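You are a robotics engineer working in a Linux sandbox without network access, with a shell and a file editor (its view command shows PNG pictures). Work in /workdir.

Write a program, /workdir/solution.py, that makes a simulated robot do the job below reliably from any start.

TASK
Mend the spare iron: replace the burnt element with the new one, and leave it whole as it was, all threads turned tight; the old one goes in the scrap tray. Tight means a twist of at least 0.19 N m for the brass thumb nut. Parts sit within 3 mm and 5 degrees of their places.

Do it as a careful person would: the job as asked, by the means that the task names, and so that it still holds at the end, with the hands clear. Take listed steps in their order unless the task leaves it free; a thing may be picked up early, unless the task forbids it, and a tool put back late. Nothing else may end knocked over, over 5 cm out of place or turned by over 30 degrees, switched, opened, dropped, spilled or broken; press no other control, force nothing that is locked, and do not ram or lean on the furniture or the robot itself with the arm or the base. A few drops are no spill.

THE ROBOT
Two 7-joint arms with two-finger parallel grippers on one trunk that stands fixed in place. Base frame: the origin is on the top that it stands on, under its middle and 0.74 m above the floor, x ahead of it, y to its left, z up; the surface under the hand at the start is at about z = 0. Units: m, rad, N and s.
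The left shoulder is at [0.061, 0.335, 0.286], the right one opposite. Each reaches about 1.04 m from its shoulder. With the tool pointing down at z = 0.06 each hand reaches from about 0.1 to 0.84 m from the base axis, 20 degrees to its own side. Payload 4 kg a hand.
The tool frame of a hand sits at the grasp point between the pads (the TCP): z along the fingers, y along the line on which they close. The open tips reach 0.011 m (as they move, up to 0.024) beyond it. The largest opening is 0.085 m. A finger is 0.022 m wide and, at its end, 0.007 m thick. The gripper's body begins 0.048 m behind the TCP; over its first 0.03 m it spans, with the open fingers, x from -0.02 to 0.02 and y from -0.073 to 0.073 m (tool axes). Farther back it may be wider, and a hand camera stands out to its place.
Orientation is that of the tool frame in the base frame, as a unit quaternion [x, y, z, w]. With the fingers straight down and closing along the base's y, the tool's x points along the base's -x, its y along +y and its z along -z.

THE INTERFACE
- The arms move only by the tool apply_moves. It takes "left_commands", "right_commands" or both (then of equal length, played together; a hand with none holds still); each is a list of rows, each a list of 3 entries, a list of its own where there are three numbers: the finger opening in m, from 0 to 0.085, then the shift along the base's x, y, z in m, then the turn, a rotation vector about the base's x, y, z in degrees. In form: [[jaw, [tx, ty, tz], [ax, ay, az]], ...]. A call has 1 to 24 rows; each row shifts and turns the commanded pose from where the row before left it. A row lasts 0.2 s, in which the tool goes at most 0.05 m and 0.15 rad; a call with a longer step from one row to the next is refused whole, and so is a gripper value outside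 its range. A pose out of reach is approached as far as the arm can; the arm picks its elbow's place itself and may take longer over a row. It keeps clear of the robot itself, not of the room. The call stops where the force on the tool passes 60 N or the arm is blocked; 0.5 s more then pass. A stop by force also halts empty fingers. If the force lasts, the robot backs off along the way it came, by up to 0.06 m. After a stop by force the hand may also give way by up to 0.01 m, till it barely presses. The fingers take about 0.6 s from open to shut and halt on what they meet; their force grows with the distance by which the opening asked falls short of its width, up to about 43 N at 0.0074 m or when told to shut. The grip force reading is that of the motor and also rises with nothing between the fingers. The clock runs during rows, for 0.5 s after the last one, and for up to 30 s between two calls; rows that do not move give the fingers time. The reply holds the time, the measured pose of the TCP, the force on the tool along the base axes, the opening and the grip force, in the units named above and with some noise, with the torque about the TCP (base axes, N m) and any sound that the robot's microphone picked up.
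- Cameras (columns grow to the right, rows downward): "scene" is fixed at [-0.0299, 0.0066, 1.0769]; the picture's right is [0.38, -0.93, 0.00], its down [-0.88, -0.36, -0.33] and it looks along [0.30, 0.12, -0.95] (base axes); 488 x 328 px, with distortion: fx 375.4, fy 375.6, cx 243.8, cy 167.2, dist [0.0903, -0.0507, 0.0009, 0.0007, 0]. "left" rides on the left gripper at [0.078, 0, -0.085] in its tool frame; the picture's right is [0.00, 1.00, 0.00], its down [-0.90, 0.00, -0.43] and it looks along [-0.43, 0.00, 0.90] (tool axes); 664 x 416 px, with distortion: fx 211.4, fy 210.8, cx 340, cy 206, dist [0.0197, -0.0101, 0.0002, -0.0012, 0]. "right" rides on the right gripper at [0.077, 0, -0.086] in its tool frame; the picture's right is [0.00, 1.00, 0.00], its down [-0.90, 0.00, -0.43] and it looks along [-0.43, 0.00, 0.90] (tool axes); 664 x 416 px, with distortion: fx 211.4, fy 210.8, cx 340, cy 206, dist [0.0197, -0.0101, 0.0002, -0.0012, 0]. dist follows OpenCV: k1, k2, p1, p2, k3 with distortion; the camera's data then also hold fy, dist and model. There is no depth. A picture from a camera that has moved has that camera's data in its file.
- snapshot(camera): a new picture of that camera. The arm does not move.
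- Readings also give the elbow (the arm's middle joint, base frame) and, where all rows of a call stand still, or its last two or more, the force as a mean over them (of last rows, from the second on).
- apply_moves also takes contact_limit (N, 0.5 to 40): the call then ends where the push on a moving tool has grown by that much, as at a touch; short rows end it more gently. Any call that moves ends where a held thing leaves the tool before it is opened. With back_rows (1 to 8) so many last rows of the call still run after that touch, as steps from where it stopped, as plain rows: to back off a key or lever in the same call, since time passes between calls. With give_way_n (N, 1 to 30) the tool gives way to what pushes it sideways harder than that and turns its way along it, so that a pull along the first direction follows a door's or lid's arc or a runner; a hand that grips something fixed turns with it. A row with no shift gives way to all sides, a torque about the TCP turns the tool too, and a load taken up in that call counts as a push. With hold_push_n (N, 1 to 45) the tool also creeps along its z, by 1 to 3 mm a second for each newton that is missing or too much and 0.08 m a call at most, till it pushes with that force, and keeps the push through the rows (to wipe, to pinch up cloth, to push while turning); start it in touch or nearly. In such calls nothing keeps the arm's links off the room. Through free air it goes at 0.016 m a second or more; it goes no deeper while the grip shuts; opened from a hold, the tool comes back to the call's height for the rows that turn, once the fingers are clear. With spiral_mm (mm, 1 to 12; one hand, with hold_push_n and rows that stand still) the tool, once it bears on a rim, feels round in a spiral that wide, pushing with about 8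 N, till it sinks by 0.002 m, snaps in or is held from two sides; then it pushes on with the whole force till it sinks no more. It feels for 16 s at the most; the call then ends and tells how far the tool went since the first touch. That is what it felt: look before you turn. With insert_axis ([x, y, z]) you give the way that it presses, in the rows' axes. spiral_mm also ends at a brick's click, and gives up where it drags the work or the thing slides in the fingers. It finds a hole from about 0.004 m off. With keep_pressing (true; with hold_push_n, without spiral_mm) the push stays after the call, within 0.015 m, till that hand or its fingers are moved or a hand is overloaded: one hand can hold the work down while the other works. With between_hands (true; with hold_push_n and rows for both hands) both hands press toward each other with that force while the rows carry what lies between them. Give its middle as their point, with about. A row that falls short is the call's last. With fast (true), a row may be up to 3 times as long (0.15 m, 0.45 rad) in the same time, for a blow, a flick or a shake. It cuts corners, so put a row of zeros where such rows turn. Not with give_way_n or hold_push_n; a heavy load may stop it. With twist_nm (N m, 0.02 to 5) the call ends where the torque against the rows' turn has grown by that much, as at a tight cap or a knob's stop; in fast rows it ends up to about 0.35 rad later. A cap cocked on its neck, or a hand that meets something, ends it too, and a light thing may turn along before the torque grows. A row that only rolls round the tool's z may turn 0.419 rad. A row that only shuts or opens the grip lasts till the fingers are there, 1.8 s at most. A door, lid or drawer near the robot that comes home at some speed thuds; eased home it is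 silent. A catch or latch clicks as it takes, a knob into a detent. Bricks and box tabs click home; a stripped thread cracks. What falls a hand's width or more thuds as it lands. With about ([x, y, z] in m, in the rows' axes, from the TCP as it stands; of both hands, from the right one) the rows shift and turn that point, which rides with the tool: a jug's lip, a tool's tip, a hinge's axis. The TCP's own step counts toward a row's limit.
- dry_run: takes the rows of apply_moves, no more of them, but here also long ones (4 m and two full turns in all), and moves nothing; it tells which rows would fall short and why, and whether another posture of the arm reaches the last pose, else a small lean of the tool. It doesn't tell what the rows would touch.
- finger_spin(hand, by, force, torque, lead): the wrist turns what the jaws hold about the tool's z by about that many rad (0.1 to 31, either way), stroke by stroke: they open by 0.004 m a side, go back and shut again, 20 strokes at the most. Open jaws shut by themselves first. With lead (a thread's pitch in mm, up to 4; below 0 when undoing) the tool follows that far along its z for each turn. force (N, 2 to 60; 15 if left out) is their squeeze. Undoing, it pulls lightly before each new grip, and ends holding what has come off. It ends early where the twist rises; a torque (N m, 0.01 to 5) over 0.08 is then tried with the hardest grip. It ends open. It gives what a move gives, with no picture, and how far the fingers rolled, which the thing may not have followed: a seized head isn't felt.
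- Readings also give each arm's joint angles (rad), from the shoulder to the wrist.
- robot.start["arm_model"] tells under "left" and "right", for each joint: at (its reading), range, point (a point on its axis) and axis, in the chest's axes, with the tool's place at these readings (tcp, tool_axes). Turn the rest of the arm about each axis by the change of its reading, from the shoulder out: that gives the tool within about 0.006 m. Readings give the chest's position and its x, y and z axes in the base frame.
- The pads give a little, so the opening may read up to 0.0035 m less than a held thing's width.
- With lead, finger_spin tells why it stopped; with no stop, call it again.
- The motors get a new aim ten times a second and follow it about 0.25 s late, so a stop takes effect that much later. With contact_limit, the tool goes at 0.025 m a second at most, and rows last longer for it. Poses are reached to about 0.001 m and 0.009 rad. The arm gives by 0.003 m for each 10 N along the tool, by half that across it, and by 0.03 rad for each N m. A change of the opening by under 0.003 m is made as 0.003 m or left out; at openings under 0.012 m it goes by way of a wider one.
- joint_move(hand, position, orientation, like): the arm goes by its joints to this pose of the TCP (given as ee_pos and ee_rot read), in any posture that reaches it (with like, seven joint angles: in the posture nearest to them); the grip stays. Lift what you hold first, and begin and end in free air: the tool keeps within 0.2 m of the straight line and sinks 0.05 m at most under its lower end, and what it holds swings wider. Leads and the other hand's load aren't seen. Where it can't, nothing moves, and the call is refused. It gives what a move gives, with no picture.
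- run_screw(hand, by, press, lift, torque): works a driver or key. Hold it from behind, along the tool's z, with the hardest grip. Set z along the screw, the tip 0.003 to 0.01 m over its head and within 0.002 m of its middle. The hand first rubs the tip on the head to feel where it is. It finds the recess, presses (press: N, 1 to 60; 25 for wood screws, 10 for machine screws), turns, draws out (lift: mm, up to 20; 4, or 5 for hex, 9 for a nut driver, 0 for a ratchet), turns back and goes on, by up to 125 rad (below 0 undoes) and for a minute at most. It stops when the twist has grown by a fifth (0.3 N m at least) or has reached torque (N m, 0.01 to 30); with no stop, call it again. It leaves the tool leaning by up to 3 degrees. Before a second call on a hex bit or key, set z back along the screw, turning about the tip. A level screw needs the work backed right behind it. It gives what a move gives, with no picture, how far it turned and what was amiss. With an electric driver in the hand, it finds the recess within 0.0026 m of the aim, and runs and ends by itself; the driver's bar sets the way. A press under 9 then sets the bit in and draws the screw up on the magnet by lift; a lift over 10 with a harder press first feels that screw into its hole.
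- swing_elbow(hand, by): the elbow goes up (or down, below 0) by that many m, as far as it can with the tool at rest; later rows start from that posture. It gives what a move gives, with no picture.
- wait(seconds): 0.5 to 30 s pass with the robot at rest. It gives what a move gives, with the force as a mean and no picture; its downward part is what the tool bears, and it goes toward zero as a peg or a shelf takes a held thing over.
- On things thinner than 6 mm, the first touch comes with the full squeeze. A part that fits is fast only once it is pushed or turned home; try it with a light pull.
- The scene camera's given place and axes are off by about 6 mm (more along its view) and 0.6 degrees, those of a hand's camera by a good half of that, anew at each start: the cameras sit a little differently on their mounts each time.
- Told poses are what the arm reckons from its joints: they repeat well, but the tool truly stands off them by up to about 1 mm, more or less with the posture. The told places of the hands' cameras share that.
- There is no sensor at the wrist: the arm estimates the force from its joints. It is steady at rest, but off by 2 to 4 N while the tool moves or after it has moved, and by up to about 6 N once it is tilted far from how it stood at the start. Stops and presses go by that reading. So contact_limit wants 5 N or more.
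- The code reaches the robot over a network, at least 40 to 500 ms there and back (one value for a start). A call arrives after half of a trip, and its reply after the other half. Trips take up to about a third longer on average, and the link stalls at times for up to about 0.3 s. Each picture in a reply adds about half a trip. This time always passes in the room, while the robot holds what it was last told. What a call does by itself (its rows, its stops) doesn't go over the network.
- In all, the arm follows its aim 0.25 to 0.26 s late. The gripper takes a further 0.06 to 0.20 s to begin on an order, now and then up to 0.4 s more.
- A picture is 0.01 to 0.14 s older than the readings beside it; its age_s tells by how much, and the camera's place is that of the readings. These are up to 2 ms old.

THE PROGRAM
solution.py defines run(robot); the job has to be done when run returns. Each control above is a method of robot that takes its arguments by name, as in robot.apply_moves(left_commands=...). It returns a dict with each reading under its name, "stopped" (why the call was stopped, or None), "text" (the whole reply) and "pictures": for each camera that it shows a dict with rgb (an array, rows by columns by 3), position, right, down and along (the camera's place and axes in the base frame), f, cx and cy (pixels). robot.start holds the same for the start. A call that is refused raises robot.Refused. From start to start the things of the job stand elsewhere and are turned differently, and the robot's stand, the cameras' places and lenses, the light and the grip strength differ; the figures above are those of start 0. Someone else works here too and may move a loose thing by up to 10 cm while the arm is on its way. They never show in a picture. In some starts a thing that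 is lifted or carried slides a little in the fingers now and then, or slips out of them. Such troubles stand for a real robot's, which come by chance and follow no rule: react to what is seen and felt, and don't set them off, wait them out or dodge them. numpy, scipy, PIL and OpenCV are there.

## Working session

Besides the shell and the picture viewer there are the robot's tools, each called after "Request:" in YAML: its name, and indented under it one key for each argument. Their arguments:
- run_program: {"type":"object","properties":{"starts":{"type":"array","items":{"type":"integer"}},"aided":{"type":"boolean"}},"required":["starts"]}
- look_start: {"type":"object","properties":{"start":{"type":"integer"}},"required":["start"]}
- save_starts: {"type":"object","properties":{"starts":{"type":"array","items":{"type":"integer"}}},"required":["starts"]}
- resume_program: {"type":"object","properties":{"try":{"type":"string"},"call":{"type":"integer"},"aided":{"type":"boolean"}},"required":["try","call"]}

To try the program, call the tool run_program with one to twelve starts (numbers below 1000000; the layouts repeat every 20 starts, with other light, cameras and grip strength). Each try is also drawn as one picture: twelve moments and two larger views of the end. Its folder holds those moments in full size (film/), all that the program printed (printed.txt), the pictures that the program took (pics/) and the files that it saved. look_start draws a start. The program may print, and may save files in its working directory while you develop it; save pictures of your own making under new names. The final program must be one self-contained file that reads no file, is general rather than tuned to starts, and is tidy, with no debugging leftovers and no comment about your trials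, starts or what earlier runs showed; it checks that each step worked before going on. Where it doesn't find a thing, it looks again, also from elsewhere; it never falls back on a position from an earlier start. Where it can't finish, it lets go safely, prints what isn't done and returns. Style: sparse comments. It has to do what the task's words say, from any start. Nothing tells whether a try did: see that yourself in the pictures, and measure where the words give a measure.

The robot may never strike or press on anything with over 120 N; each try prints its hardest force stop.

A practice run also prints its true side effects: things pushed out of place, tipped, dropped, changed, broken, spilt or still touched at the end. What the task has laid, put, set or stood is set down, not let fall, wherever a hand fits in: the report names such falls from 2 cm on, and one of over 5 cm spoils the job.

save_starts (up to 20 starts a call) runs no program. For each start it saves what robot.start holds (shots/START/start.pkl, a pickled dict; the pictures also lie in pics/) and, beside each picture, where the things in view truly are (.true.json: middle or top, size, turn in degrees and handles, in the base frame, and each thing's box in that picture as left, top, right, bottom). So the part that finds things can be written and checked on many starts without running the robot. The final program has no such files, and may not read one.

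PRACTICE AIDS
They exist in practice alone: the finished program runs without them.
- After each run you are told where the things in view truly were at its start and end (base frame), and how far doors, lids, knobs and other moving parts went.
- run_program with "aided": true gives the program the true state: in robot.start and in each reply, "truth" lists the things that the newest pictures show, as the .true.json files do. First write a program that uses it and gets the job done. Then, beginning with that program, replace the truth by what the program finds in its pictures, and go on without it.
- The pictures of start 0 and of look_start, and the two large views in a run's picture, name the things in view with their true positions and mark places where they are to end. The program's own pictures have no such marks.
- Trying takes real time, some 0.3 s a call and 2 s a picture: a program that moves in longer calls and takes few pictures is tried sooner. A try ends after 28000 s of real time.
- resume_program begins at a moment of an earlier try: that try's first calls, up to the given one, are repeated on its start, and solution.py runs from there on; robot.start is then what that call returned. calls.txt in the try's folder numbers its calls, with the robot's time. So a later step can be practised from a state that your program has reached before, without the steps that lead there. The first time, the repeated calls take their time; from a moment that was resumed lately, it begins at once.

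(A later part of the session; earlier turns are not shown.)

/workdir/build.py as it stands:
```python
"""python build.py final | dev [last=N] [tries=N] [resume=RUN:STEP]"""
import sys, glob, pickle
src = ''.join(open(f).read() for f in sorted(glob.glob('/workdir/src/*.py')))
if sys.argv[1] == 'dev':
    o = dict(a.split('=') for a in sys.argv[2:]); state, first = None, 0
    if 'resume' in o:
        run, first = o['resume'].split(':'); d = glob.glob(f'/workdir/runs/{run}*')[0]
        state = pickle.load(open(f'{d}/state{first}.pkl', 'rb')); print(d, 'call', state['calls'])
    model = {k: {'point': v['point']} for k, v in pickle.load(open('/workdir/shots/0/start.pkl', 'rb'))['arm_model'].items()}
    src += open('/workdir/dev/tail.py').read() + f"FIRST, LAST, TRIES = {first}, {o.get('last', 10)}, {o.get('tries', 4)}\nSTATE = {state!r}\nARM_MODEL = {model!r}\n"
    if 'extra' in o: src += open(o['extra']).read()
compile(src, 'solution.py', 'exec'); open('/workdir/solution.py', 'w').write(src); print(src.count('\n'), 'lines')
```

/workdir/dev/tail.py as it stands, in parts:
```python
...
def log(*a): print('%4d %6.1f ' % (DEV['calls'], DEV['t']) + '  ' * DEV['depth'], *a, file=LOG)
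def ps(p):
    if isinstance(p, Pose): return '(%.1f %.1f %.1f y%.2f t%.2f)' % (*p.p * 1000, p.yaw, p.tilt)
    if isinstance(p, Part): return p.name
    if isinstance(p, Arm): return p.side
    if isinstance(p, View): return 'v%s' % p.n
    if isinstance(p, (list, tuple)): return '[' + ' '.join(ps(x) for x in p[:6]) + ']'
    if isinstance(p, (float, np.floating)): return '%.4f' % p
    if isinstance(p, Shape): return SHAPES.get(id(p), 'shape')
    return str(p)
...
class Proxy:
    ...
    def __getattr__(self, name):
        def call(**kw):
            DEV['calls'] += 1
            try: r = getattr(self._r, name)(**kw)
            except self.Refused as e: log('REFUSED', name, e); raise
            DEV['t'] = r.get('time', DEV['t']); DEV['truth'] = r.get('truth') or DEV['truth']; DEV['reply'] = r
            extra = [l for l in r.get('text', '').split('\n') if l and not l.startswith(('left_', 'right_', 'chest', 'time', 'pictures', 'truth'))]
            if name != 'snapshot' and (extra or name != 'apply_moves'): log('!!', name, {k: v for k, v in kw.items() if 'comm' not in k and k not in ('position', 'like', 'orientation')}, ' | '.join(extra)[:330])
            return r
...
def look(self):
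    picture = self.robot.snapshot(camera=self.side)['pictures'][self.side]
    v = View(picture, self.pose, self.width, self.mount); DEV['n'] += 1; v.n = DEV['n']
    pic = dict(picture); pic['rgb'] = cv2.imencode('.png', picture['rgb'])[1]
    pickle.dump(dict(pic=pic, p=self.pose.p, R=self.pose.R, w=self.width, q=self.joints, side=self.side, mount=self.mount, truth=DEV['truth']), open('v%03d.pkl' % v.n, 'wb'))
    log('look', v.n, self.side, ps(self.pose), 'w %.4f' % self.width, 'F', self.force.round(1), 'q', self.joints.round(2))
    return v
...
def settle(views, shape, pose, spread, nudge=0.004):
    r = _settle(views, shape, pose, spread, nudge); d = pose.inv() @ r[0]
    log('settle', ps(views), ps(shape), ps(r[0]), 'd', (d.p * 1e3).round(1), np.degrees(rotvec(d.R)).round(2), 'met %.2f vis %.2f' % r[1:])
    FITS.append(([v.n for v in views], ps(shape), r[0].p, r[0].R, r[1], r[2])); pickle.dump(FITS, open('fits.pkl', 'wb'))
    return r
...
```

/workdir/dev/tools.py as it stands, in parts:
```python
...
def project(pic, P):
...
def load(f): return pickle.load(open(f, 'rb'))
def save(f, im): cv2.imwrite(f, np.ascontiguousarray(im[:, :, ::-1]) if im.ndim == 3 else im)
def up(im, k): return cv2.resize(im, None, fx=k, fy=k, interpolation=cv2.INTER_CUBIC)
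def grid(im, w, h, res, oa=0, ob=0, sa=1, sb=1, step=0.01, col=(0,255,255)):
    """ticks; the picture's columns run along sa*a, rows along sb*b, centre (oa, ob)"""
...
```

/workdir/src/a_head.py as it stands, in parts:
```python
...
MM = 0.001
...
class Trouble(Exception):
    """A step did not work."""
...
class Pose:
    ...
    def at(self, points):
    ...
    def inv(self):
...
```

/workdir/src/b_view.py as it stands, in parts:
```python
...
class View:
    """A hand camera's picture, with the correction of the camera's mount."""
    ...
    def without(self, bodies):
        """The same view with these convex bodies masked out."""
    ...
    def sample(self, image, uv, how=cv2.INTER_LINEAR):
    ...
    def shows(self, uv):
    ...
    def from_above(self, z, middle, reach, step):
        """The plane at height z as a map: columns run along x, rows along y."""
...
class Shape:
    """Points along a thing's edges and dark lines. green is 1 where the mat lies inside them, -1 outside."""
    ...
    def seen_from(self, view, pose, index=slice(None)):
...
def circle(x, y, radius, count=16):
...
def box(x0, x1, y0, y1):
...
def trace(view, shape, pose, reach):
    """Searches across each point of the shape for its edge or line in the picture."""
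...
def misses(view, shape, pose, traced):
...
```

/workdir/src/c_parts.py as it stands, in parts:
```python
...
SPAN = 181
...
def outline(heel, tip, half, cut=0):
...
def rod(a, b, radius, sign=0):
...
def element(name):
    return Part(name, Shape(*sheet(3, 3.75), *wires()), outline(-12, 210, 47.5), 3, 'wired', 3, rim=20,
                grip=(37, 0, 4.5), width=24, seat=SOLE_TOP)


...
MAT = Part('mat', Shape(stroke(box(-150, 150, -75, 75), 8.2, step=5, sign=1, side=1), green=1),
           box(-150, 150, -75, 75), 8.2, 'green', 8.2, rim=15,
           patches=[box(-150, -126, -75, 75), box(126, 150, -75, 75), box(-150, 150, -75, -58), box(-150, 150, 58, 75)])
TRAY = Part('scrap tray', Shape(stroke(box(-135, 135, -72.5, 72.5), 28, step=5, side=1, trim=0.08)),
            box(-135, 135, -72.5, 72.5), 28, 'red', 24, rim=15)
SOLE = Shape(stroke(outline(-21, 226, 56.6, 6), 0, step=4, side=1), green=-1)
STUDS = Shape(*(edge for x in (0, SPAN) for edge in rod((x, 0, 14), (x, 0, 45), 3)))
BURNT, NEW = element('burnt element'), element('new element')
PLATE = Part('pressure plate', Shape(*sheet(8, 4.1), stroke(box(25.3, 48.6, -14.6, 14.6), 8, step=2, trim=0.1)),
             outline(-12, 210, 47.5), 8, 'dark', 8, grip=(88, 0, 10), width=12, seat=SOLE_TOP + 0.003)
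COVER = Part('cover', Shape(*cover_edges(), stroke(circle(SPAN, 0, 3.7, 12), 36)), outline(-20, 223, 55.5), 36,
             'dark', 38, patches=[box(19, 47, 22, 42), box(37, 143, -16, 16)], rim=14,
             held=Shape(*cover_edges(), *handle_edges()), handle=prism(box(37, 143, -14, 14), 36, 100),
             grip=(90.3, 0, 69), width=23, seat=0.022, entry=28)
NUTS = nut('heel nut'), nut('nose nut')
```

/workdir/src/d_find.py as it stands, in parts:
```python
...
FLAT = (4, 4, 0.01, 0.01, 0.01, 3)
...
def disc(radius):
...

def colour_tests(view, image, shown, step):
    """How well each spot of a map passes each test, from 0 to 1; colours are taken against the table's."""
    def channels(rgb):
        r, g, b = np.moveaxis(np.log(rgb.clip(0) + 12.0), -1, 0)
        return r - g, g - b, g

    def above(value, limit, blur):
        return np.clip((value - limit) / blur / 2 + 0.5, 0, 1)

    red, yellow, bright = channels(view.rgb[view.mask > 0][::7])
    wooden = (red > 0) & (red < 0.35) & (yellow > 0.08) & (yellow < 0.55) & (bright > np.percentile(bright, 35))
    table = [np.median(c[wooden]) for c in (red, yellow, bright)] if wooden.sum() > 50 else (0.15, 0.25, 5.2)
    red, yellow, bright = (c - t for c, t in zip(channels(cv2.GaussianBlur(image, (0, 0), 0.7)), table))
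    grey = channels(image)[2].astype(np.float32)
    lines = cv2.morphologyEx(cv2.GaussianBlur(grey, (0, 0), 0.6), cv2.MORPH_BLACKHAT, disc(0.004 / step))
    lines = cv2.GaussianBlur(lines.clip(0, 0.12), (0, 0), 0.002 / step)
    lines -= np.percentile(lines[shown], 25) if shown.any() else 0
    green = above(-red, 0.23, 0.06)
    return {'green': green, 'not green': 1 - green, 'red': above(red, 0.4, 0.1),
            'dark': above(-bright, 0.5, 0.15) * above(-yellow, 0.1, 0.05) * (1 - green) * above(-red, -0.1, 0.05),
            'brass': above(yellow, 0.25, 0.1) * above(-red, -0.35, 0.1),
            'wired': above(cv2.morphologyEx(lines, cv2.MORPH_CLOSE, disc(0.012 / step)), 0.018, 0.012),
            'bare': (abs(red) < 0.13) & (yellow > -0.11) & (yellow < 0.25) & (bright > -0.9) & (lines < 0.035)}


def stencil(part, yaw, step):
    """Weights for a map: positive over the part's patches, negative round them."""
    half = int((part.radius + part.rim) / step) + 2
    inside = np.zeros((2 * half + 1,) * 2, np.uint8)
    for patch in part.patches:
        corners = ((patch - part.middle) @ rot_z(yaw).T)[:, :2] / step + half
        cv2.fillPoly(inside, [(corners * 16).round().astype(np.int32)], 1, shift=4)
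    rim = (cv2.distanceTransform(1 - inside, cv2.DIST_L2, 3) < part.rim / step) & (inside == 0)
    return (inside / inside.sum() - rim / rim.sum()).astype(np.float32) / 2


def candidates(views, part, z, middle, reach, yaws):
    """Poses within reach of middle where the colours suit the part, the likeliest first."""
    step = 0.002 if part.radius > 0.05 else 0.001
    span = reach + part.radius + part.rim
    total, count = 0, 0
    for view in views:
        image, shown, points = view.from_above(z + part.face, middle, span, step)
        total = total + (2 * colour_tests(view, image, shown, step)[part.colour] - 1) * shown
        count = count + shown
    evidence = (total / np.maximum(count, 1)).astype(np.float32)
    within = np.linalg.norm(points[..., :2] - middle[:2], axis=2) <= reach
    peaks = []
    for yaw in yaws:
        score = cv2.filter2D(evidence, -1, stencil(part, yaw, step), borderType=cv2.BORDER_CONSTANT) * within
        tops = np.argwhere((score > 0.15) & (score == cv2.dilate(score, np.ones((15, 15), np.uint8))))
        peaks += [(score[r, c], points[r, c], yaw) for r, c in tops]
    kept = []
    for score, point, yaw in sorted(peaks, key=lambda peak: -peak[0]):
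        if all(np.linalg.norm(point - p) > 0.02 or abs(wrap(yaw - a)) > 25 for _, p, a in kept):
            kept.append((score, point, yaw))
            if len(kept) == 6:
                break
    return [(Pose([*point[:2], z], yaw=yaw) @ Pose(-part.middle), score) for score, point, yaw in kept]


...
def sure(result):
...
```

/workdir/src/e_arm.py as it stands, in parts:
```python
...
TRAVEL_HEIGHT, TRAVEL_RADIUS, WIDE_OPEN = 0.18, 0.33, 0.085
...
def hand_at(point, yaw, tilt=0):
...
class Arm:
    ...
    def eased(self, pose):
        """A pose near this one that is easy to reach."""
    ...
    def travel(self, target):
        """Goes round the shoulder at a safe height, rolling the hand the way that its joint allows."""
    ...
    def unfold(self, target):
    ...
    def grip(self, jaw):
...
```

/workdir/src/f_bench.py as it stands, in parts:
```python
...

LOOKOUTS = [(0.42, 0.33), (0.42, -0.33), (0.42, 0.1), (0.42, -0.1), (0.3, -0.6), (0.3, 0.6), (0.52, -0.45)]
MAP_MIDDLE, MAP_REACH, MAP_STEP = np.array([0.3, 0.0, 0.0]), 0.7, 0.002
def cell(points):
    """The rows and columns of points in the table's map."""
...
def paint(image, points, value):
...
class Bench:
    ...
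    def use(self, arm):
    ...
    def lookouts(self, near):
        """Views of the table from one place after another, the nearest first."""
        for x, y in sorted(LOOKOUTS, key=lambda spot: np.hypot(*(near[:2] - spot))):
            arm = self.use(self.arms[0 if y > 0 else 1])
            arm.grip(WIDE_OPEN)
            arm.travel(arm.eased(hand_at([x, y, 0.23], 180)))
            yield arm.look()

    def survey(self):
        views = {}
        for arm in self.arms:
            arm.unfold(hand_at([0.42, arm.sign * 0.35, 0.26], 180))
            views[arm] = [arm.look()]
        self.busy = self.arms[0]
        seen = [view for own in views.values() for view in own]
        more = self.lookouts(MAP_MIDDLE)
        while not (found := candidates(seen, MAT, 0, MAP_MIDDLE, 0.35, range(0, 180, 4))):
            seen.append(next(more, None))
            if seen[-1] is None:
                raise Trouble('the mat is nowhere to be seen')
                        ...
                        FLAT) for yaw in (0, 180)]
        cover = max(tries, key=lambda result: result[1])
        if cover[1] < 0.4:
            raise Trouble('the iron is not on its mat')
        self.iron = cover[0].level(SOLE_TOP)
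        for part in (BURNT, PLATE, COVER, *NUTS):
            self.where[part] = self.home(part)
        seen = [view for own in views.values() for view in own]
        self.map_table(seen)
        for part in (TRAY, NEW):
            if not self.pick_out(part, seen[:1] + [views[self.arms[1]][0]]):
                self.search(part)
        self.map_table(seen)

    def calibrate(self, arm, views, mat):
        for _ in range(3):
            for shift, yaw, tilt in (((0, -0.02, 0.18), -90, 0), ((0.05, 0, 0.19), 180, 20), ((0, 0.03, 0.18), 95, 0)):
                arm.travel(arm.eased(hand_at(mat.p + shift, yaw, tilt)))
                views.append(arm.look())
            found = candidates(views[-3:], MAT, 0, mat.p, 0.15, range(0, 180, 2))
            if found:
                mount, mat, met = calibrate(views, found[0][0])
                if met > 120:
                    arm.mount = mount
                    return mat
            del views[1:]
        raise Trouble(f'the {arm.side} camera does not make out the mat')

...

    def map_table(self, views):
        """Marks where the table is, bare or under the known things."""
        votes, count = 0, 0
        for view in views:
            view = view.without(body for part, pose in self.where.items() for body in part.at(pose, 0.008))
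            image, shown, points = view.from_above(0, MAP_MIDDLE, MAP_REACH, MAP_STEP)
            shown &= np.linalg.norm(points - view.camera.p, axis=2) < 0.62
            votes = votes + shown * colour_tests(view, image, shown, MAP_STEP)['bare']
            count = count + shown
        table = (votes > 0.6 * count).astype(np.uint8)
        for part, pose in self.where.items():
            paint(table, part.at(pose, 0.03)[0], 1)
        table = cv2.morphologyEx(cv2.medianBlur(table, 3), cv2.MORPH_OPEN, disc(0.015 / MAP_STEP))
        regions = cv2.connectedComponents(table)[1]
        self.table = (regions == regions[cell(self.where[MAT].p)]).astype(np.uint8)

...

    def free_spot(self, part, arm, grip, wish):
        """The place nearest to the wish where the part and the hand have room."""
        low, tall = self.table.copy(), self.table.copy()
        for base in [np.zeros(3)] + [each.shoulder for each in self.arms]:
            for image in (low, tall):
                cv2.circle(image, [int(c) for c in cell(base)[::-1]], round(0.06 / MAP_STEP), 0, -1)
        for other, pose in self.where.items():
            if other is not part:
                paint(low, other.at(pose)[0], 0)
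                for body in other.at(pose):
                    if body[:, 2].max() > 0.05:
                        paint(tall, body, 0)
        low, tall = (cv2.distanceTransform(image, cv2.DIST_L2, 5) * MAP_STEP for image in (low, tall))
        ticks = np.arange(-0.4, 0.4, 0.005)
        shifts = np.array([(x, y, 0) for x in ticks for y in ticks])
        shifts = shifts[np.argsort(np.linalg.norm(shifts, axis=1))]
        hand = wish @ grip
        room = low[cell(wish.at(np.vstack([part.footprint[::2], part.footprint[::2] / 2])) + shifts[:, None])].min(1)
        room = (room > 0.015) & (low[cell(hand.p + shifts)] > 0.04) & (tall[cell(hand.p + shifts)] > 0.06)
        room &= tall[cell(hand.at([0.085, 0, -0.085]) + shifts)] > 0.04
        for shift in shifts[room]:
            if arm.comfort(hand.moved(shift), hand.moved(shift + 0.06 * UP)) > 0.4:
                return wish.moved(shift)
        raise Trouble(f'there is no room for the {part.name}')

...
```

```bash
cd /workdir && cat dev/lib.py dev/mont.py; ls runs/018_start0; ls shots/0; cat shots/0/pics/*scene*.true.json | head -c 3500
```

```text
import sys, glob, pickle, os
sys.path.insert(0, '/workdir/dev')
from tools import save, up, grid, load
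for _f in sorted(glob.glob('/workdir/src/[a-e]_*.py')): exec(compile(open(_f).read(), _f, 'exec'))
np.set_printoptions(suppress=True, linewidth=200, precision=3)
def view(f, mount=np.zeros(6)):
    d = load(f); v = View(d['pic'], Pose(d['p'], d['R']), d['w'], mount); v.truth = d.get('truth'); v.name = f; return v
def draw(v, items=(), k=2, crop=None, mask=True, gam=1):
    im = up(v.rgb, k)
    if gam != 1: im = (255 * (im / 255.) ** gam).astype(np.uint8)
    if mask:
        cs, _ = cv2.findContours(up(v.mask, k), cv2.RETR_LIST, cv2.CHAIN_APPROX_SIMPLE); cv2.drawContours(im, cs, -1, (0, 255, 255), 1)
    for shape, pose in items:
        t = trace(v, shape, pose, 2); m = misses(v, shape, pose, t)
        for p, mm, w in zip(v.project(shape.seen_from(v, pose, t[0])[0]), m, t[3]):
            cv2.circle(im, tuple(int(round(c * 16)) for c in (p + .5) * k - .5), 14, (0, 255, 0) if abs(mm) < .7 and w > .3 else (255, 0, 0), -1, cv2.LINE_AA, 4)
    if crop: im = im[crop[1] * k:crop[3] * k, crop[0] * k:crop[2] * k]
    im = np.ascontiguousarray(im); cv2.putText(im, v.name[-28:], (4, 14), 0, 0.5, (255, 255, 0), 1)
    return im
def tile(ims, cols, out='/workdir/v/a.png'):
    ims = list(ims)
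    while len(ims) % cols: ims.append(ims[0] * 0)
    save(out, np.vstack([np.hstack(ims[i:i + cols]) for i in range(0, len(ims), cols)]))
def rect(v, pose, x0, x1, y0, y1, z, res=0.2, ticks=True, gam=0.8, side=False):
    a = np.arange(x0, x1, res) + res / 2; b = np.arange(y1, y0, -res) - res / 2
    X, Y = np.meshgrid(a, b)
    P = np.stack([X, np.full_like(X, z), Y] if side else [X, Y, np.full_like(X, z)], -1) * MM
    im = v.sample(v.rgb, v.project(pose.at(P)), cv2.INTER_CUBIC); im = (255 * (im / 255.) ** gam).astype(np.uint8)
    return grid(im, (x1 - x0) * MM, (y1 - y0) * MM, res * MM, (x0 + x1) / 2 * MM, (y0 + y1) / 2 * MM, 1, -1) if ticks else im
MOUNTS = pickle.load(open('/workdir/dev/mounts.pkl', 'rb'))
def V(run, name, key=None):
    f = glob.glob(f'/workdir/runs/{run}*/{name}.pkl')[0]
    return view(f, MOUNTS[key][0])
def tpose(v, name, back, z):
    t = [t for t in v.truth if name in t['name'] and 'foot_top_z' in t][0]
    return Pose([*t['centre'][:2], z], yaw=t['yaw']) @ Pose([-back * MM, 0, 0])
import sys; sys.path.insert(0,'dev')
from tools import *
def mont(files, out, cols=2, k=1):
    ims=[]
    for f in files:
        d=load(f); im=np.ascontiguousarray(d['pic']['rgb'] if 'pic' in d else d['rgb']).copy()
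        if k!=1: im=up(im,k)
        cv2.putText(im,f.replace('runs/','').replace('.pkl',''),(4,14),0,0.5,(255,255,0),1); ims.append(im)
    while len(ims)%cols: ims.append(ims[0]*0)
    save(out,np.vstack([np.hstack(ims[i:i+cols]) for i in range(0,len(ims),cols)]))
if __name__=='__main__':
    mont(sys.argv[3:],sys.argv[1],int(sys.argv[2]))
calls.txt
film
film.png
fits.pkl
log.txt
pics
printed.txt
solution.py
state99.pkl
v001.pkl
v002.pkl
v003.pkl
v004.pkl
v005.pkl
v006.pkl
v007.pkl
v008.pkl
pics
start.pkl
{"time_s": 0.0, "things": [{"name": "new element", "centre": [0.344, -0.241, 0.012], "size": [0.222, 0.095, 0.024], "yaw": -9.0, "tilt": 0, "foot_top_z": [0.0, 0.024], "box": [338, 175, 386, 248]}, {"name": "iron cover", "centre": [0.28, 0.072, 0.072], "size": [0.243, 0.111, 0.1], "yaw": -90.0, "tilt": 0, "foot_top_z": [0.022, 0.122], "box": [215, 154, 299, 204]}, {"name": "brass thumb nut", "centre": [0.28, 0.173, 0.064], "size": [0.025, 0.025, 0.014], "yaw": -90.0, "tilt": 0, "foot_top_z": [0.057, 0.071], "box": [223, 163, 232, 173]}, {"name": "brass thumb nut", "centre": [0.28, -0.008, 0.064], "size": [0.025, 0.025, 0.014], "yaw": -90.0, "tilt": 0, "foot_top_z": [0.057, 0.071], "box": [282, 187, 292, 196]}, {"name": "scrap tray", "top": [0.261, 0.416, 0.004], "size": [0.264, 0.139], "yaw": -71.0}, {"name": "iron leaflet", "centre": [0.615, 0.121, 0.133], "size": [0.42, 0.193, 0.265], "yaw": -92.0, "tilt": 0, "foot_top_z": [0.0, 0.265], "box": [211, -2, 362, 138]}, {"name": "scrap tray", "centre": [0.261, 0.416, 0.014], "size": [0.27, 0.145, 0.028], "yaw": -71.0, "tilt": 0, "foot_top_z": [0.0, 0.028], "box": [109, 125, 197, 176]}, {"name": "rubber service mat", "centre": [0.28, 0.07, 0.005], "size": [0.3, 0.15, 0.009], "yaw": -90.0, "tilt": 0, "foot_top_z": [0.0, 0.009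], "box": [203, 148, 317, 230]}, {"name": "soleplate", "centre": [0.28, 0.072, 0.038], "size": [0.247, 0.115, 0.058], "yaw": -90.0, "tilt": 0, "foot_top_z": [0.009, 0.067], "box": [214, 167, 299, 206]}]}
```

```bash
cd /workdir && cat > dev/lib.py <<'EOF'
import sys, glob, pickle, os
sys.path.insert(0, '/workdir/dev')
from tools import save, up, grid, load
for _f in sorted(glob.glob('/workdir/src/[a-g]_*.py')): exec(compile(open(_f).read(), _f, 'exec'))
np.set_printoptions(suppress=True, linewidth=200, precision=3)
def view(f, mount=None):
    d = load(f); pic = dict(d['pic'])
    if pic['rgb'].ndim < 3: pic['rgb'] = cv2.imdecode(pic['rgb'], 1)
    if mount is None: mount = d.get('mount', np.zeros(6))
    v = View(pic, Pose(d['p'], d['R']), d['w'], mount); v.truth = d.get('truth'); v.name = f; v.side = d.get('side'); v.mount = mount; return v
def rundir(run): return glob.glob(f'/workdir/runs/{run}*')[0]
def mounts_of(run):
    fs = sorted(glob.glob(rundir(run) + '/state*.pkl'))
    return dict(zip(('left', 'right'), np.array(load(fs[-1])['mounts']))) if fs else {}
def W(run, n):
    f = f'{rundir(run)}/v{n:03d}.pkl'; return view(f, mounts_of(run).get(load(f)['side']))
def fits_of(run): return [(ns, name, Pose(p, R), met, vis) for ns, name, p, R, met, vis in load(rundir(run) + '/fits.pkl')]
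def ps(p): return '(%.1f %.1f %.1f y%.2f t%.2f)' % (*p.p * 1000, p.yaw, p.tilt)
def draw(v, items=(), k=2, crop=None, mask=True, gam=1):
    im = up(v.rgb, k)
    if gam != 1: im = (255 * (im / 255.) ** gam).astype(np.uint8)
    if mask:
        cs, _ = cv2.findContours(up(v.mask, k), cv2.RETR_LIST, cv2.CHAIN_APPROX_SIMPLE); cv2.drawContours(im, cs, -1, (0, 255, 255), 1)
    for shape, pose in items:
        t = trace(v, shape, pose, 2); m = misses(v, shape, pose, t)
        for p, mm, w in zip(v.project(shape.seen_from(v, pose, t[0])[0]), m, t[3]):
            cv2.circle(im, tuple(int(round(c * 16)) for c in (p + .5) * k - .5), 14, (0, 255, 0) if abs(mm) < .7 and w > .3 else (255, 0, 0), -1, cv2.LINE_AA, 4)
    if crop: im = im[crop[1] * k:crop[3] * k, crop[0] * k:crop[2] * k]
    im = np.ascontiguousarray(im); cv2.putText(im, v.name[-28:], (4, 14), 0, 0.5, (255, 255, 0), 1)
    return im
def tile(ims, cols, out='/workdir/v/a.png'):
    ims = list(ims)
    while len(ims) % cols: ims.append(ims[0] * 0)
    save(out, np.vstack([np.hstack(ims[i:i + cols]) for i in range(0, len(ims), cols)]))
def rect(v, pose, x0, x1, y0, y1, z, res=0.2, ticks=True, gam=0.8, side=False):
    a = np.arange(x0, x1, res) + res / 2; b = np.arange(y1, y0, -res) - res / 2
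    X, Y = np.meshgrid(a, b)
    P = np.stack([X, np.full_like(X, z), Y] if side else [X, Y, np.full_like(X, z)], -1) * MM
    im = v.sample(v.rgb, v.project(pose.at(P)), cv2.INTER_CUBIC); im = (255 * (im / 255.) ** gam).astype(np.uint8)
    return grid(im, (x1 - x0) * MM, (y1 - y0) * MM, res * MM, (x0 + x1) / 2 * MM, (y0 + y1) / 2 * MM, 1, -1) if ticks else im
MOUNTS = pickle.load(open('/workdir/dev/mounts.pkl', 'rb'))
def V(run, name, key=None):
    f = glob.glob(f'/workdir/runs/{run}*/{name}.pkl')[0]
    return view(f, MOUNTS[key][0])
def tpose(v, name, back, z):
    t = [t for t in v.truth if name in t['name'] and 'foot_top_z' in t][0]
    return Pose([*t['centre'][:2], z], yaw=t['yaw']) @ Pose([-back * MM, 0, 0])
EOF
python - <<'EOF'
exec(open('dev/lib.py').read())
tile([draw(W(r,n),k=1) for r,n in (('018_start0',1),('018_start0',2),('018_start2',1),('018_start2',2),('018_start2',14),('018_start2',16))],2)
EOF
grep -E "pick_out|  T (new|scrap)|met 0.[5-9]" runs/018_start7/log.txt runs/018_start8/log.txt | cut -c1-200
```

```text
runs/018_start7/log.txt:  24   57.8  settle [v6 v7 v8] cover (229.5 122.8 22.0 y-90.02 t0.00) d [ 0.2 -0.1 -0. ] [ 0. -0. -0.] met 0.80 vis 0.70
runs/018_start7/log.txt:  24   57.8    settle [v1] scrap tray (296.9 298.6 -0.0 y163.42 t0.00) d [-13.7   0.1  -0. ] [ 0.    0.   -0.58] met 0.70 vis 0.50
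runs/018_start7/log.txt:  24   57.8    settle [v1] scrap tray (190.9 330.3 0.0 y163.28 t0.00) d [ 1.4 -1.5  0. ] [-0.   -0.   -0.72] met 0.56 vis 0.50
runs/018_start7/log.txt:  24   57.8    settle [v2] scrap tray (142.3 -597.6 -0.0 y11.11 t0.00) d [-8.  -1.8 -0. ] [ 0.   -0.   -0.89] met 0.51 vis 0.22
runs/018_start7/log.txt:  24   57.8  pick_out scrap tray [v1 v2] -> True
runs/018_start7/log.txt:  24   57.8    settle [v2] new element (209.4 -242.4 -0.0 y-11.88 t0.00) d [-7.5  2.5 -0. ] [-0.   -0.    0.12] met 0.83 vis 0.79
runs/018_start7/log.txt:  24   57.8  pick_out new element [v1 v2] -> True
runs/018_start7/log.txt:  24   57.8     T new element [0.306, -0.262, 0.012] -12.0 0
runs/018_start7/log.txt:  24   57.8     T scrap tray [0.252, 0.375, 0.014] -107.0 0
runs/018_start7/log.txt:  26   67.0     T new element [0.306, -0.262, 0.012] -12.0 0
runs/018_start7/log.txt:  26   67.0     T scrap tray [0.252, 0.375, 0.014] -107.0 0
runs/018_start8/log.txt:  25   60.9  settle [v6 v7 v8] cover (229.2 -26.3 22.0 y-89.97 t0.00) d [ 0.1  0.2 -0. ] [-0.   -0.   -0.02] met 0.70 vis 0.69
runs/018_start8/log.txt:  25   60.9  pick_out scrap tray [v1 v2] -> False
runs/018_start8/log.txt:  28   69.1      settle [v9] scrap tray (299.1 175.8 -0.0 y4.16 t0.00) d [16.2  4.3 -0. ] [ 0.   -0.    0.16] met 0.66 vis 0.36
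runs/018_start8/log.txt:  28   69.1    pick_out scrap tray [v9] -> True
runs/018_start8/log.txt:  28   69.1    settle [v2] new element (200.8 -391.9 -0.0 y-42.69 t0.00) d [-5.6 -8.  -0. ] [ 0.   -0.    1.31] met 0.78 vis 0.81
runs/018_start8/log.txt:  28   69.1  pick_out new element [v1 v2] -> True
runs/018_start8/log.txt:  28   69.1     T new element [0.273, -0.459, 0.012] -43.0 0
runs/018_start8/log.txt:  28   69.1     T scrap tray [0.233, 0.227, 0.014] -85.0 0
runs/018_start8/log.txt:  30   75.5     T new element [0.273, -0.459, 0.012] -43.0 0
runs/018_start8/log.txt:  30   75.5     T scrap tray [0.233, 0.227, 0.014] -85.0 0
```

View /workdir/v/a.png

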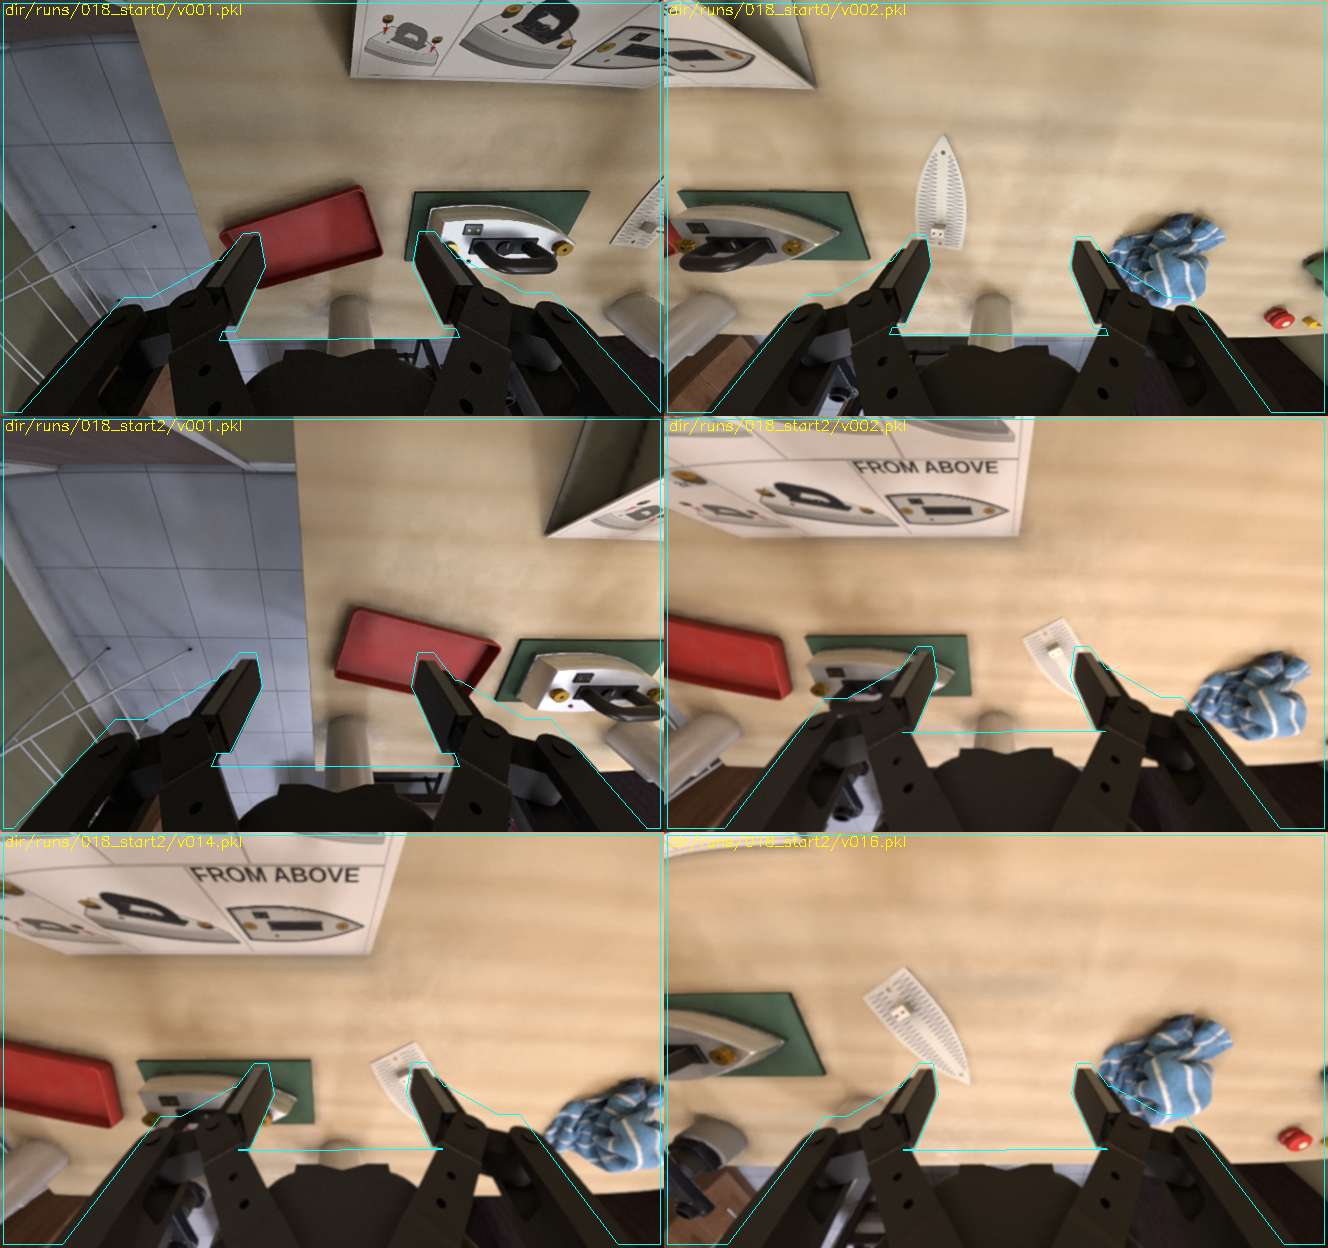

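```bash
cd /workdir && cat dev/t4.py; ls runs/011_start1 | head -30; python - <<'EOF'
exec(open('dev/lib.py').read())
print(list(MOUNTS.keys()))
rows=[]
for n in range(20):
    st=load(f'shots/{n}/start.pkl'); pic=st['pictures']['right']
    v=View(pic,Pose(st['right_ee_pos'],Rotation.from_quat(st['right_ee_rot']).as_matrix()),0.085,np.zeros(6))
    import json
    T=json.load(open(glob.glob(f'shots/{n}/pics/*scene*.true.json')[0]))['things']+json.load(open(glob.glob(f'shots/{n}/pics/*right*.true.json')[0]))['things']
    v.truth=T
    try: P=tpose(v,'new element',99,0)
    except Exception: print(n,'none'); continue
    def ch(pts):
        uv=v.project(P.at(pts)); ok=v.shows(uv); c=v.sample(v.rgb,uv).astype(float)[ok]
        if len(c)<5: return np.full(3,np.nan)
        r,g,b=np.log(c+12).T; return np.array([np.median(r-g),np.median(g-b),np.median(g)])
    ins=np.array([(x,y,3) for x in range(10,170,6) for y in range(-18,19,6)])*MM
    out=np.array([(x,y,0) for x,y in outline(-35,235,70)])*MM
    print(n,(ch(ins)-ch(out)).round(2),ch(out).round(2), np.linalg.norm(v.camera.p-P.p).round(2))
EOF
```

```text
exec(open('dev/lib.py').read())
import json, time
def things(st): return json.load(open(glob.glob(f'shots/{st}/pics/*scene.true.json')[0]))['things']
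if sys.argv[1]=='maps':
    rows=[]
    for st,n,k in ((4,'R_park','4R'),(3,'L_park','3L'),(1,'Rc1','1R'),(8,'R_park','8R'),(7,'Lc1','7L')):
        v=V(f'011_start{st}',n,k); im,sh,P=v.from_above(0.003,np.array([.33,v.tool.p[1]*.7]),.33,.002); T=colour_tests(v,im,.002)
        g=lambda *a: (np.stack([T[x] for x in a],-1)*255*sh[...,None]).astype(np.uint8)
        rows+=[im.clip(0,255).astype(np.uint8),g('red','green','dark'),g('brass','wired','dark'),g('bare','bare','bare')]
    for run,n,k in (('010','pl_table','0L'),('010','b_pre','0L')):
        v=V(run,n,k); im,sh,P=v.from_above(0.003,v.tool.p,.33,.002); T=colour_tests(v,im,.002)
        rows+=[im.clip(0,255).astype(np.uint8),g('red','green','dark'),g('brass','wired','dark'),g('bare','bare','bare')]
    tile(rows,4)
if sys.argv[1]=='find':
    for st in (1,3,4,5,6,7,8):
        T=things(st)
        for part,name,names,back,z,yaws in ((NEW,'new el',['R_park'],99,0,range(0,360,4)),(TRAY,'tray',['L_park'],0,0,range(-180,0,4)),(MAT,'mat',['R_park','L_park'],0,0,range(-180,0,4)),(COVER,'cover',['Rc0'],101,.022,range(0,360,6))):
            t=[t for t in T if name in t['name']][0]; tp=Pose([*(t.get('centre') or t['top'])[:2],z],yaw=t['yaw'])@Pose([-back*MM,0,0])
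            vs=[V(f'011_start{st}',n,f'{st}{n[0]}') for n in names]
            t0=time.process_time(); s=''
            for p,sc in candidates(vs,part,z,np.array([.3,vs[0].tool.p[1]*.8 if len(vs)==1 else 0]),.25,yaws):
                q,met,vis=settle(vs,part.shape,p,FLAT); d=tp.inv()@q; d0=tp.inv()@p
                s+=' | sc %.2f (%.0f %.0f %.0f) met %.2f vis %.2f (%.1f %.1f %.1f)'%(sc,*d0.at(part.middle)[:2]*1e3-part.middle[:2]*1e3,d0.yaw,met,vis,*(d.at(part.middle)-part.middle)[:2]*1e3,d.yaw)
            print(st,name,'%.1fs'%(time.process_time()-t0),s[:170])
L_park.pkl
Lc0.pkl
Lc1.pkl
Lc2.pkl
R_park.pkl
Rc0.pkl
Rc1.pkl
Rc2.pkl
calls.txt
e_end.pkl
e_held.pkl
e_pre0.pkl
film
film.png
pics
printed.txt
solution.py
['0L', '0R', '1L', '1R', '3L', '3R', '4L', '4R', '5L', '5R', '6L', '6R', '7L', '7R', '8L', '8R']
0 [-0.08 -0.12  0.08] [0.11 0.17 5.31] 0.42
1 [-0.08 -0.13  0.1 ] [0.12 0.15 5.35] 0.45
2 [-0.08 -0.13  0.04] [0.17 0.21 5.28] 0.39
3 [-0.08 -0.12  0.09] [0.16 0.2  5.25] 0.42
4 [-0.08 -0.13  0.08] [0.15 0.24 5.43] 0.42
5 [-0.07 -0.13  0.08] [0.17 0.22 5.3 ] 0.44
6 [-0.07 -0.12 -0.  ] [0.17 0.22 5.34] 0.41
7 [-0.07 -0.13  0.09] [0.18 0.3  5.17] 0.45
8 [-0.08 -0.12  0.1 ] [0.14 0.18 5.23] 0.45
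9 [-0.08 -0.12  0.08] [0.19 0.23 5.32] 0.45
10 [-0.07 -0.12  0.03] [0.08 0.19 5.29] 0.42
11 [-0.07 -0.11  0.01] [0.1  0.19 5.29] 0.39
12 [-0.08 -0.13  0.1 ] [0.19 0.26 5.18] 0.37
13 [-0.07 -0.12  0.07] [0.19 0.27 5.26] 0.43
14 [-0.08 -0.12  0.12] [0.2  0.28 5.19] 0.4
15 [-0.08 -0.13  0.11] [0.1  0.22 5.18] 0.4
16 [-0.08 -0.12  0.07] [0.16 0.22 5.24] 0.49
17 [-0.09 -0.12  0.1 ] [0.14 0.21 5.4 ] 0.48
18 [-0.08 -0.15  0.13] [0.17 0.25 5.21] 0.42
19 [-0.07 -0.11  0.06] [0.11 0.2  5.26] 0.47
```

```bash
cd /workdir && python - <<'EOF'
import re
s=open('src/d_find.py').read()
a=s.index('def colour_tests'); b=s.index('def stencil')
s=s[:a]+'''def colour_tests(view, image):
    """How well each spot of a map passes each test, from 0 to 1; colours are taken against the table's."""
    def channels(rgb):
        r, g, b = np.moveaxis(np.log(rgb.clip(0) + np.float32(12)), -1, 0)
        return r - g, g - b, g

    def above(value, limit, blur):
        return np.clip((value - limit) / blur / 2 + 0.5, 0, 1)

    red, yellow, bright = channels(view.rgb[view.mask > 0][::7])
    wooden = (red > 0) & (red < 0.35) & (yellow > 0.08) & (yellow < 0.55) & (bright > np.percentile(bright, 35))
    table = [np.median(c[wooden]) for c in (red, yellow, bright)] if wooden.sum() > 50 else (0.15, 0.25, 5.2)
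    red, yellow, bright = (c - t for c, t in zip(channels(cv2.GaussianBlur(image, (0, 0), 0.7)), table))
    bare = above(red + yellow, -0.1, 0.08) * above(-red, -0.16, 0.04) * above(-yellow, -0.27, 0.05) * above(bright, -0.9, 0.1)
    return {'green': above(-red, 0.23, 0.06), 'red': above(red, 0.4, 0.1),
            'brass': above(yellow, 0.25, 0.1) * above(-red, -0.35, 0.1), 'bare': bare, 'not bare': 1 - bare}


def colour_map(views, test, z, middle, reach, step):
    """The test's outcome over the plane at height z, from -1 to 1, and the map's points. Near views count most."""
    total, count = 0, 1e-6
    for view in views:
        image, shown, points = view.from_above(z, middle, reach, step)
        distance = np.linalg.norm(points - view.camera.p, axis=2)
        weight = shown * (distance < 0.75) / distance ** 3
        total, count = total + weight * (2 * colour_tests(view, image)[test] - 1), count + weight
    return (total / count).astype(np.float32), points


'''+s[b:]
a=s.index("    step = 0.002 if part.radius"); b=s.index("    within =")
s=s[:a]+'''    step = 0.003 if part.radius > 0.05 else 0.0015
    evidence, points = colour_map(views, part.colour, z + part.face, middle, reach + part.radius + part.rim, step)
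'''+s[b:]
s=s.replace("np.ones((15, 15), np.uint8)","np.ones((11, 11), np.uint8)")
open('src/d_find.py','w').write(s)
s=open('src/c_parts.py').read()
s=s.replace("3, 'wired', 3, rim=20","3, 'not bare', 3, rim=20").replace("8, 'dark', 8, grip","8, 'not bare', 8, rim=20, grip")
s=s.replace("""             'dark', 38, patches=[box(19, 47, 22, 42), box(37, 143, -16, 16)], rim=14,
""","""             'not bare', 25, rim=20,
""")
open('src/c_parts.py','w').write(s)
EOF
cat > dev/t6.py <<'EOF'
exec(open('dev/lib.py').read())
import time, json
def things(st): return json.load(open(glob.glob(f'shots/{st}/pics/*scene.true.json')[0]))['things']
ims=[]
for st in (0,2,7,8):
    run=f'018_start{st}'; vs=[W(run,n) for n in range(1,9)]; T=things(st)
    S=load(rundir(run)+'/state99.pkl'); where={p:Pose(S['where'][p.name][0],np.array(S['where'][p.name][1])) for p in (MAT,COVER)}
    vs=[v.without(b for p,q in where.items() for b in p.at(q,0.008)) for v in vs]
    for test,z in (('bare',0.003),('red',0.024)):
        e,P=colour_map(vs,test,z,MAP_MIDDLE,0.7,0.003); ims.append(np.dstack([(e*127+128).astype(np.uint8)]*3)[:,100:400])
    for part,name,back,yaws in ((NEW,'new el',99,range(0,360,4)),(TRAY,'tray',0,range(0,180,4))):
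        t=[t for t in T if name in t['name']][0]; tp=Pose([*(t.get('centre') or t['top'])[:2],0],yaw=t['yaw'])@Pose([-back*MM,0,0])
        t0=time.process_time(); s=''
        for p,sc in candidates(vs,part,0,MAP_MIDDLE,.6,yaws):
            d0=tp.inv()@p
            s+=' | sc %.2f (%.0f %.0f %.0f)'%(sc,*d0.at(part.middle)[:2]*1e3-part.middle[:2]*1e3,d0.yaw)
        print(st,name,'%.1fs'%(time.process_time()-t0),s[:170])
tile(ims,4)
EOF
python dev/t6.py
```

```text
0 new el 1.7s  | sc 0.80 (3 -2 1) | sc 0.58 (-36 0 169) | sc 0.58 (-23 -7 -163) | sc 0.56 (-15 1 161) | sc 0.53 (-123 567 25) | sc 0.53 (-162 545 -147)
0 tray 0.7s  | sc 0.78 (10 3 179) | sc 0.48 (27 16 159) | sc 0.42 (16 4 -153) | sc 0.40 (6 10 147) | sc 0.40 (342 -93 163) | sc 0.38 (312 -86 163)
2 new el 1.7s  | sc 0.82 (4 0 1) | sc 0.60 (-47 3 173) | sc 0.58 (-20 -3 -163) | sc 0.55 (-24 6 161) | sc 0.53 (-303 -533 -43) | sc 0.51 (-433 -668 -47)
2 tray 0.7s  | sc 0.84 (3 2 -180) | sc 0.44 (3 2 -152) | sc 0.44 (10 0 152) | sc 0.40 (352 52 -164) | sc 0.38 (326 45 -164) | sc 0.37 (-63 -33 -88)
7 new el 1.7s  | sc 0.81 (3 -2 -0) | sc 0.59 (-24 -5 -164) | sc 0.59 (-35 2 168) | sc 0.53 (-232 524 176) | sc 0.52 (-175 518 -8) | sc 0.51 (-218 702 -176)
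7 tray 0.7s  | sc 0.74 (9 2 179) | sc 0.49 (31 -9 -161) | sc 0.44 (11 -3 151) | sc 0.43 (19 9 -149) | sc 0.40 (-14 -5 143) | sc 0.40 (351 85 -161)
8 new el 1.6s  | sc 0.82 (-0 -1 -1) | sc 0.61 (-51 0 179) | sc 0.60 (-30 -5 -165) | sc 0.58 (-21 4 163) | sc 0.52 (-449 392 -129) | sc 0.51 (-414 433 43)
8 tray 0.6s  | sc 0.78 (2 1 177) | sc 0.45 (8 -6 -155) | sc 0.41 (8 0 149) | sc 0.40 (364 -34 177) | sc 0.39 (340 -32 177) | sc 0.37 (-65 -42 89)
```

View /workdir/v/a.png

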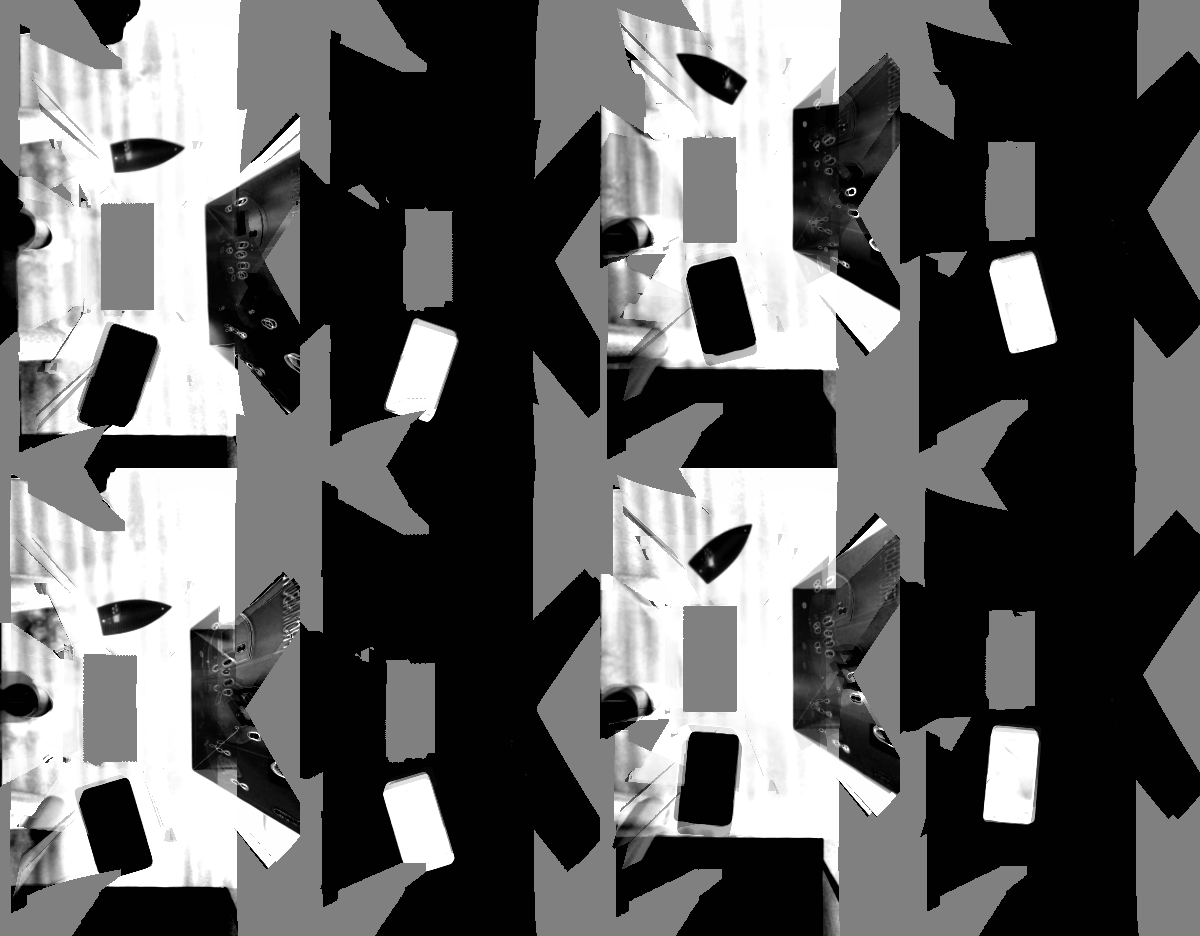

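```bash
cd /workdir && python - <<'EOF'
s=open('src/f_bench.py').read()
s=s.replace("LOOKOUTS = [(0.42, 0.33), (0.42, -0.33), (0.42, 0.1), (0.42, -0.1), (0.3, -0.6), (0.3, 0.6), (0.52, -0.45)]",
"LOOKOUTS = [(0.35, 0.33), (0.35, -0.33), (0.33, 0.1), (0.33, -0.1), (0.26, -0.6), (0.26, 0.6)]")
s=s.replace('''        """Views of the table from one place after another, the nearest first."""
        for x, y in sorted(LOOKOUTS, key=lambda spot: np.hypot(*(near[:2] - spot))):
            arm = self.use(self.arms[0 if y > 0 else 1])
            arm.grip(WIDE_OPEN)
            arm.travel(arm.eased(hand_at([x, y, 0.23], 180)))
            yield arm.look()
''','''        """Views of the table from over a point, then from one place after another."""
        for x, y in [near[:2], *sorted(LOOKOUTS, key=lambda spot: np.hypot(*(near[:2] - spot)))]:
            hand = hand_at([min(x, 0.36), y, 0.2], 180)
            arm = self.use(min(self.arms, key=lambda arm: abs(y - arm.shoulder[1]) - 0.3 * (arm is self.busy)))
            arm.grip(WIDE_OPEN)
            arm.travel(arm.eased(hand))
            yield arm.look()
''')
s=s.replace("arm.unfold(hand_at([0.42, arm.sign * 0.35, 0.26], 180))","arm.unfold(hand_at([0.38, arm.sign * 0.35, 0.25], 180))")
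a=s.index("        self.map_table(seen)\n        for part in (TRAY, NEW)"); b=s.index("    def calibrate(self, arm")
s=s[:a]+'''        for part in (TRAY, NEW):
            if not self.pick_out(part, seen):
                self.search(part)
        self.map_table(seen)

'''+s[b:]
a=s.index("    def map_table"); b=s.index("    def free_spot")
s=s[:a]+'''    def hide(self, views, parts):
        bodies = [body for part in parts for body in part.at(self.where[part], 0.008)]
        return [view.without(bodies) for view in views]

    def map_table(self, views):
        """Marks where the table is, bare or under the known things."""
        bare = colour_map(self.hide(views, self.where), 'bare', 0, MAP_MIDDLE, MAP_REACH, MAP_STEP)[0]
        table = (bare > 0.1).astype(np.uint8)
        for part, pose in self.where.items():
            paint(table, part.at(pose, 0.015)[0], 1)
        table = cv2.morphologyEx(cv2.medianBlur(table, 5), cv2.MORPH_OPEN, disc(0.015 / MAP_STEP))
        regions = cv2.connectedComponents(table)[1]
        self.table = (regions == regions[cell(self.where[MAT].p)]).astype(np.uint8)

    def pick_out(self, part, views):
        """Looks for the part all over these views."""
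        def clarity(view):
            points = pose.at(part.shape.points)
            return view.shows(view.project(points)).mean() ** 2 / np.linalg.norm(points.mean(0) - view.camera.p)

        alike = [other for other in self.where if other is not part and (part not in NUTS or other in NUTS)]
        yaws = [0] if part in NUTS else range(0, 180 if part is TRAY else 360, 4)
        results = []
        for pose, score in candidates(self.hide(views, alike), part, 0, MAP_MIDDLE, 0.6, yaws):
            result = settle([max(views, key=clarity)], part.shape, pose, FLAT)
            if score > 0.35 and sure(result) and result[2] > 0.35:
                results.append((score + result[1], result[0]))
                if score + result[1] > 1.4:
                    break
        if results:
            self.where[part] = max(results, key=lambda result: result[0])[1]
        return bool(results)

    def search(self, part):
        views = []
        for view in self.lookouts(self.where[part].at(part.middle) if part in self.where else MAP_MIDDLE):
            views.append(view)
            if self.pick_out(part, views):
                return
        raise Trouble(f'the {part.name} is nowhere to be seen')

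'''+s[b:]
open('src/f_bench.py','w').write(s)
s=open('src/c_parts.py').read()
s=s.replace("STUDS = Shape(*(edge for x in (0, SPAN) for edge in rod((x, 0, 14), (x, 0, 45), 3)))\n","")
open('src/c_parts.py','w').write(s)
s=open('dev/tail.py').read()
s=s.replace("""not l.startswith(('left_', 'right_', 'chest', 'time', 'pictures', 'truth'))]""","""not l.startswith(('left_', 'right_', 'chest', 'time', 'pictures', 'truth')) and 'joints allow' not in l]""")
s=s.replace("'F', self.force.round(1), 'q', self.joints.round(2))","'F', self.force.round(1))")
open('dev/tail.py','w').write(s)
EOF
python build.py dev last=4 tries=1
```

```text
1389 lines
```

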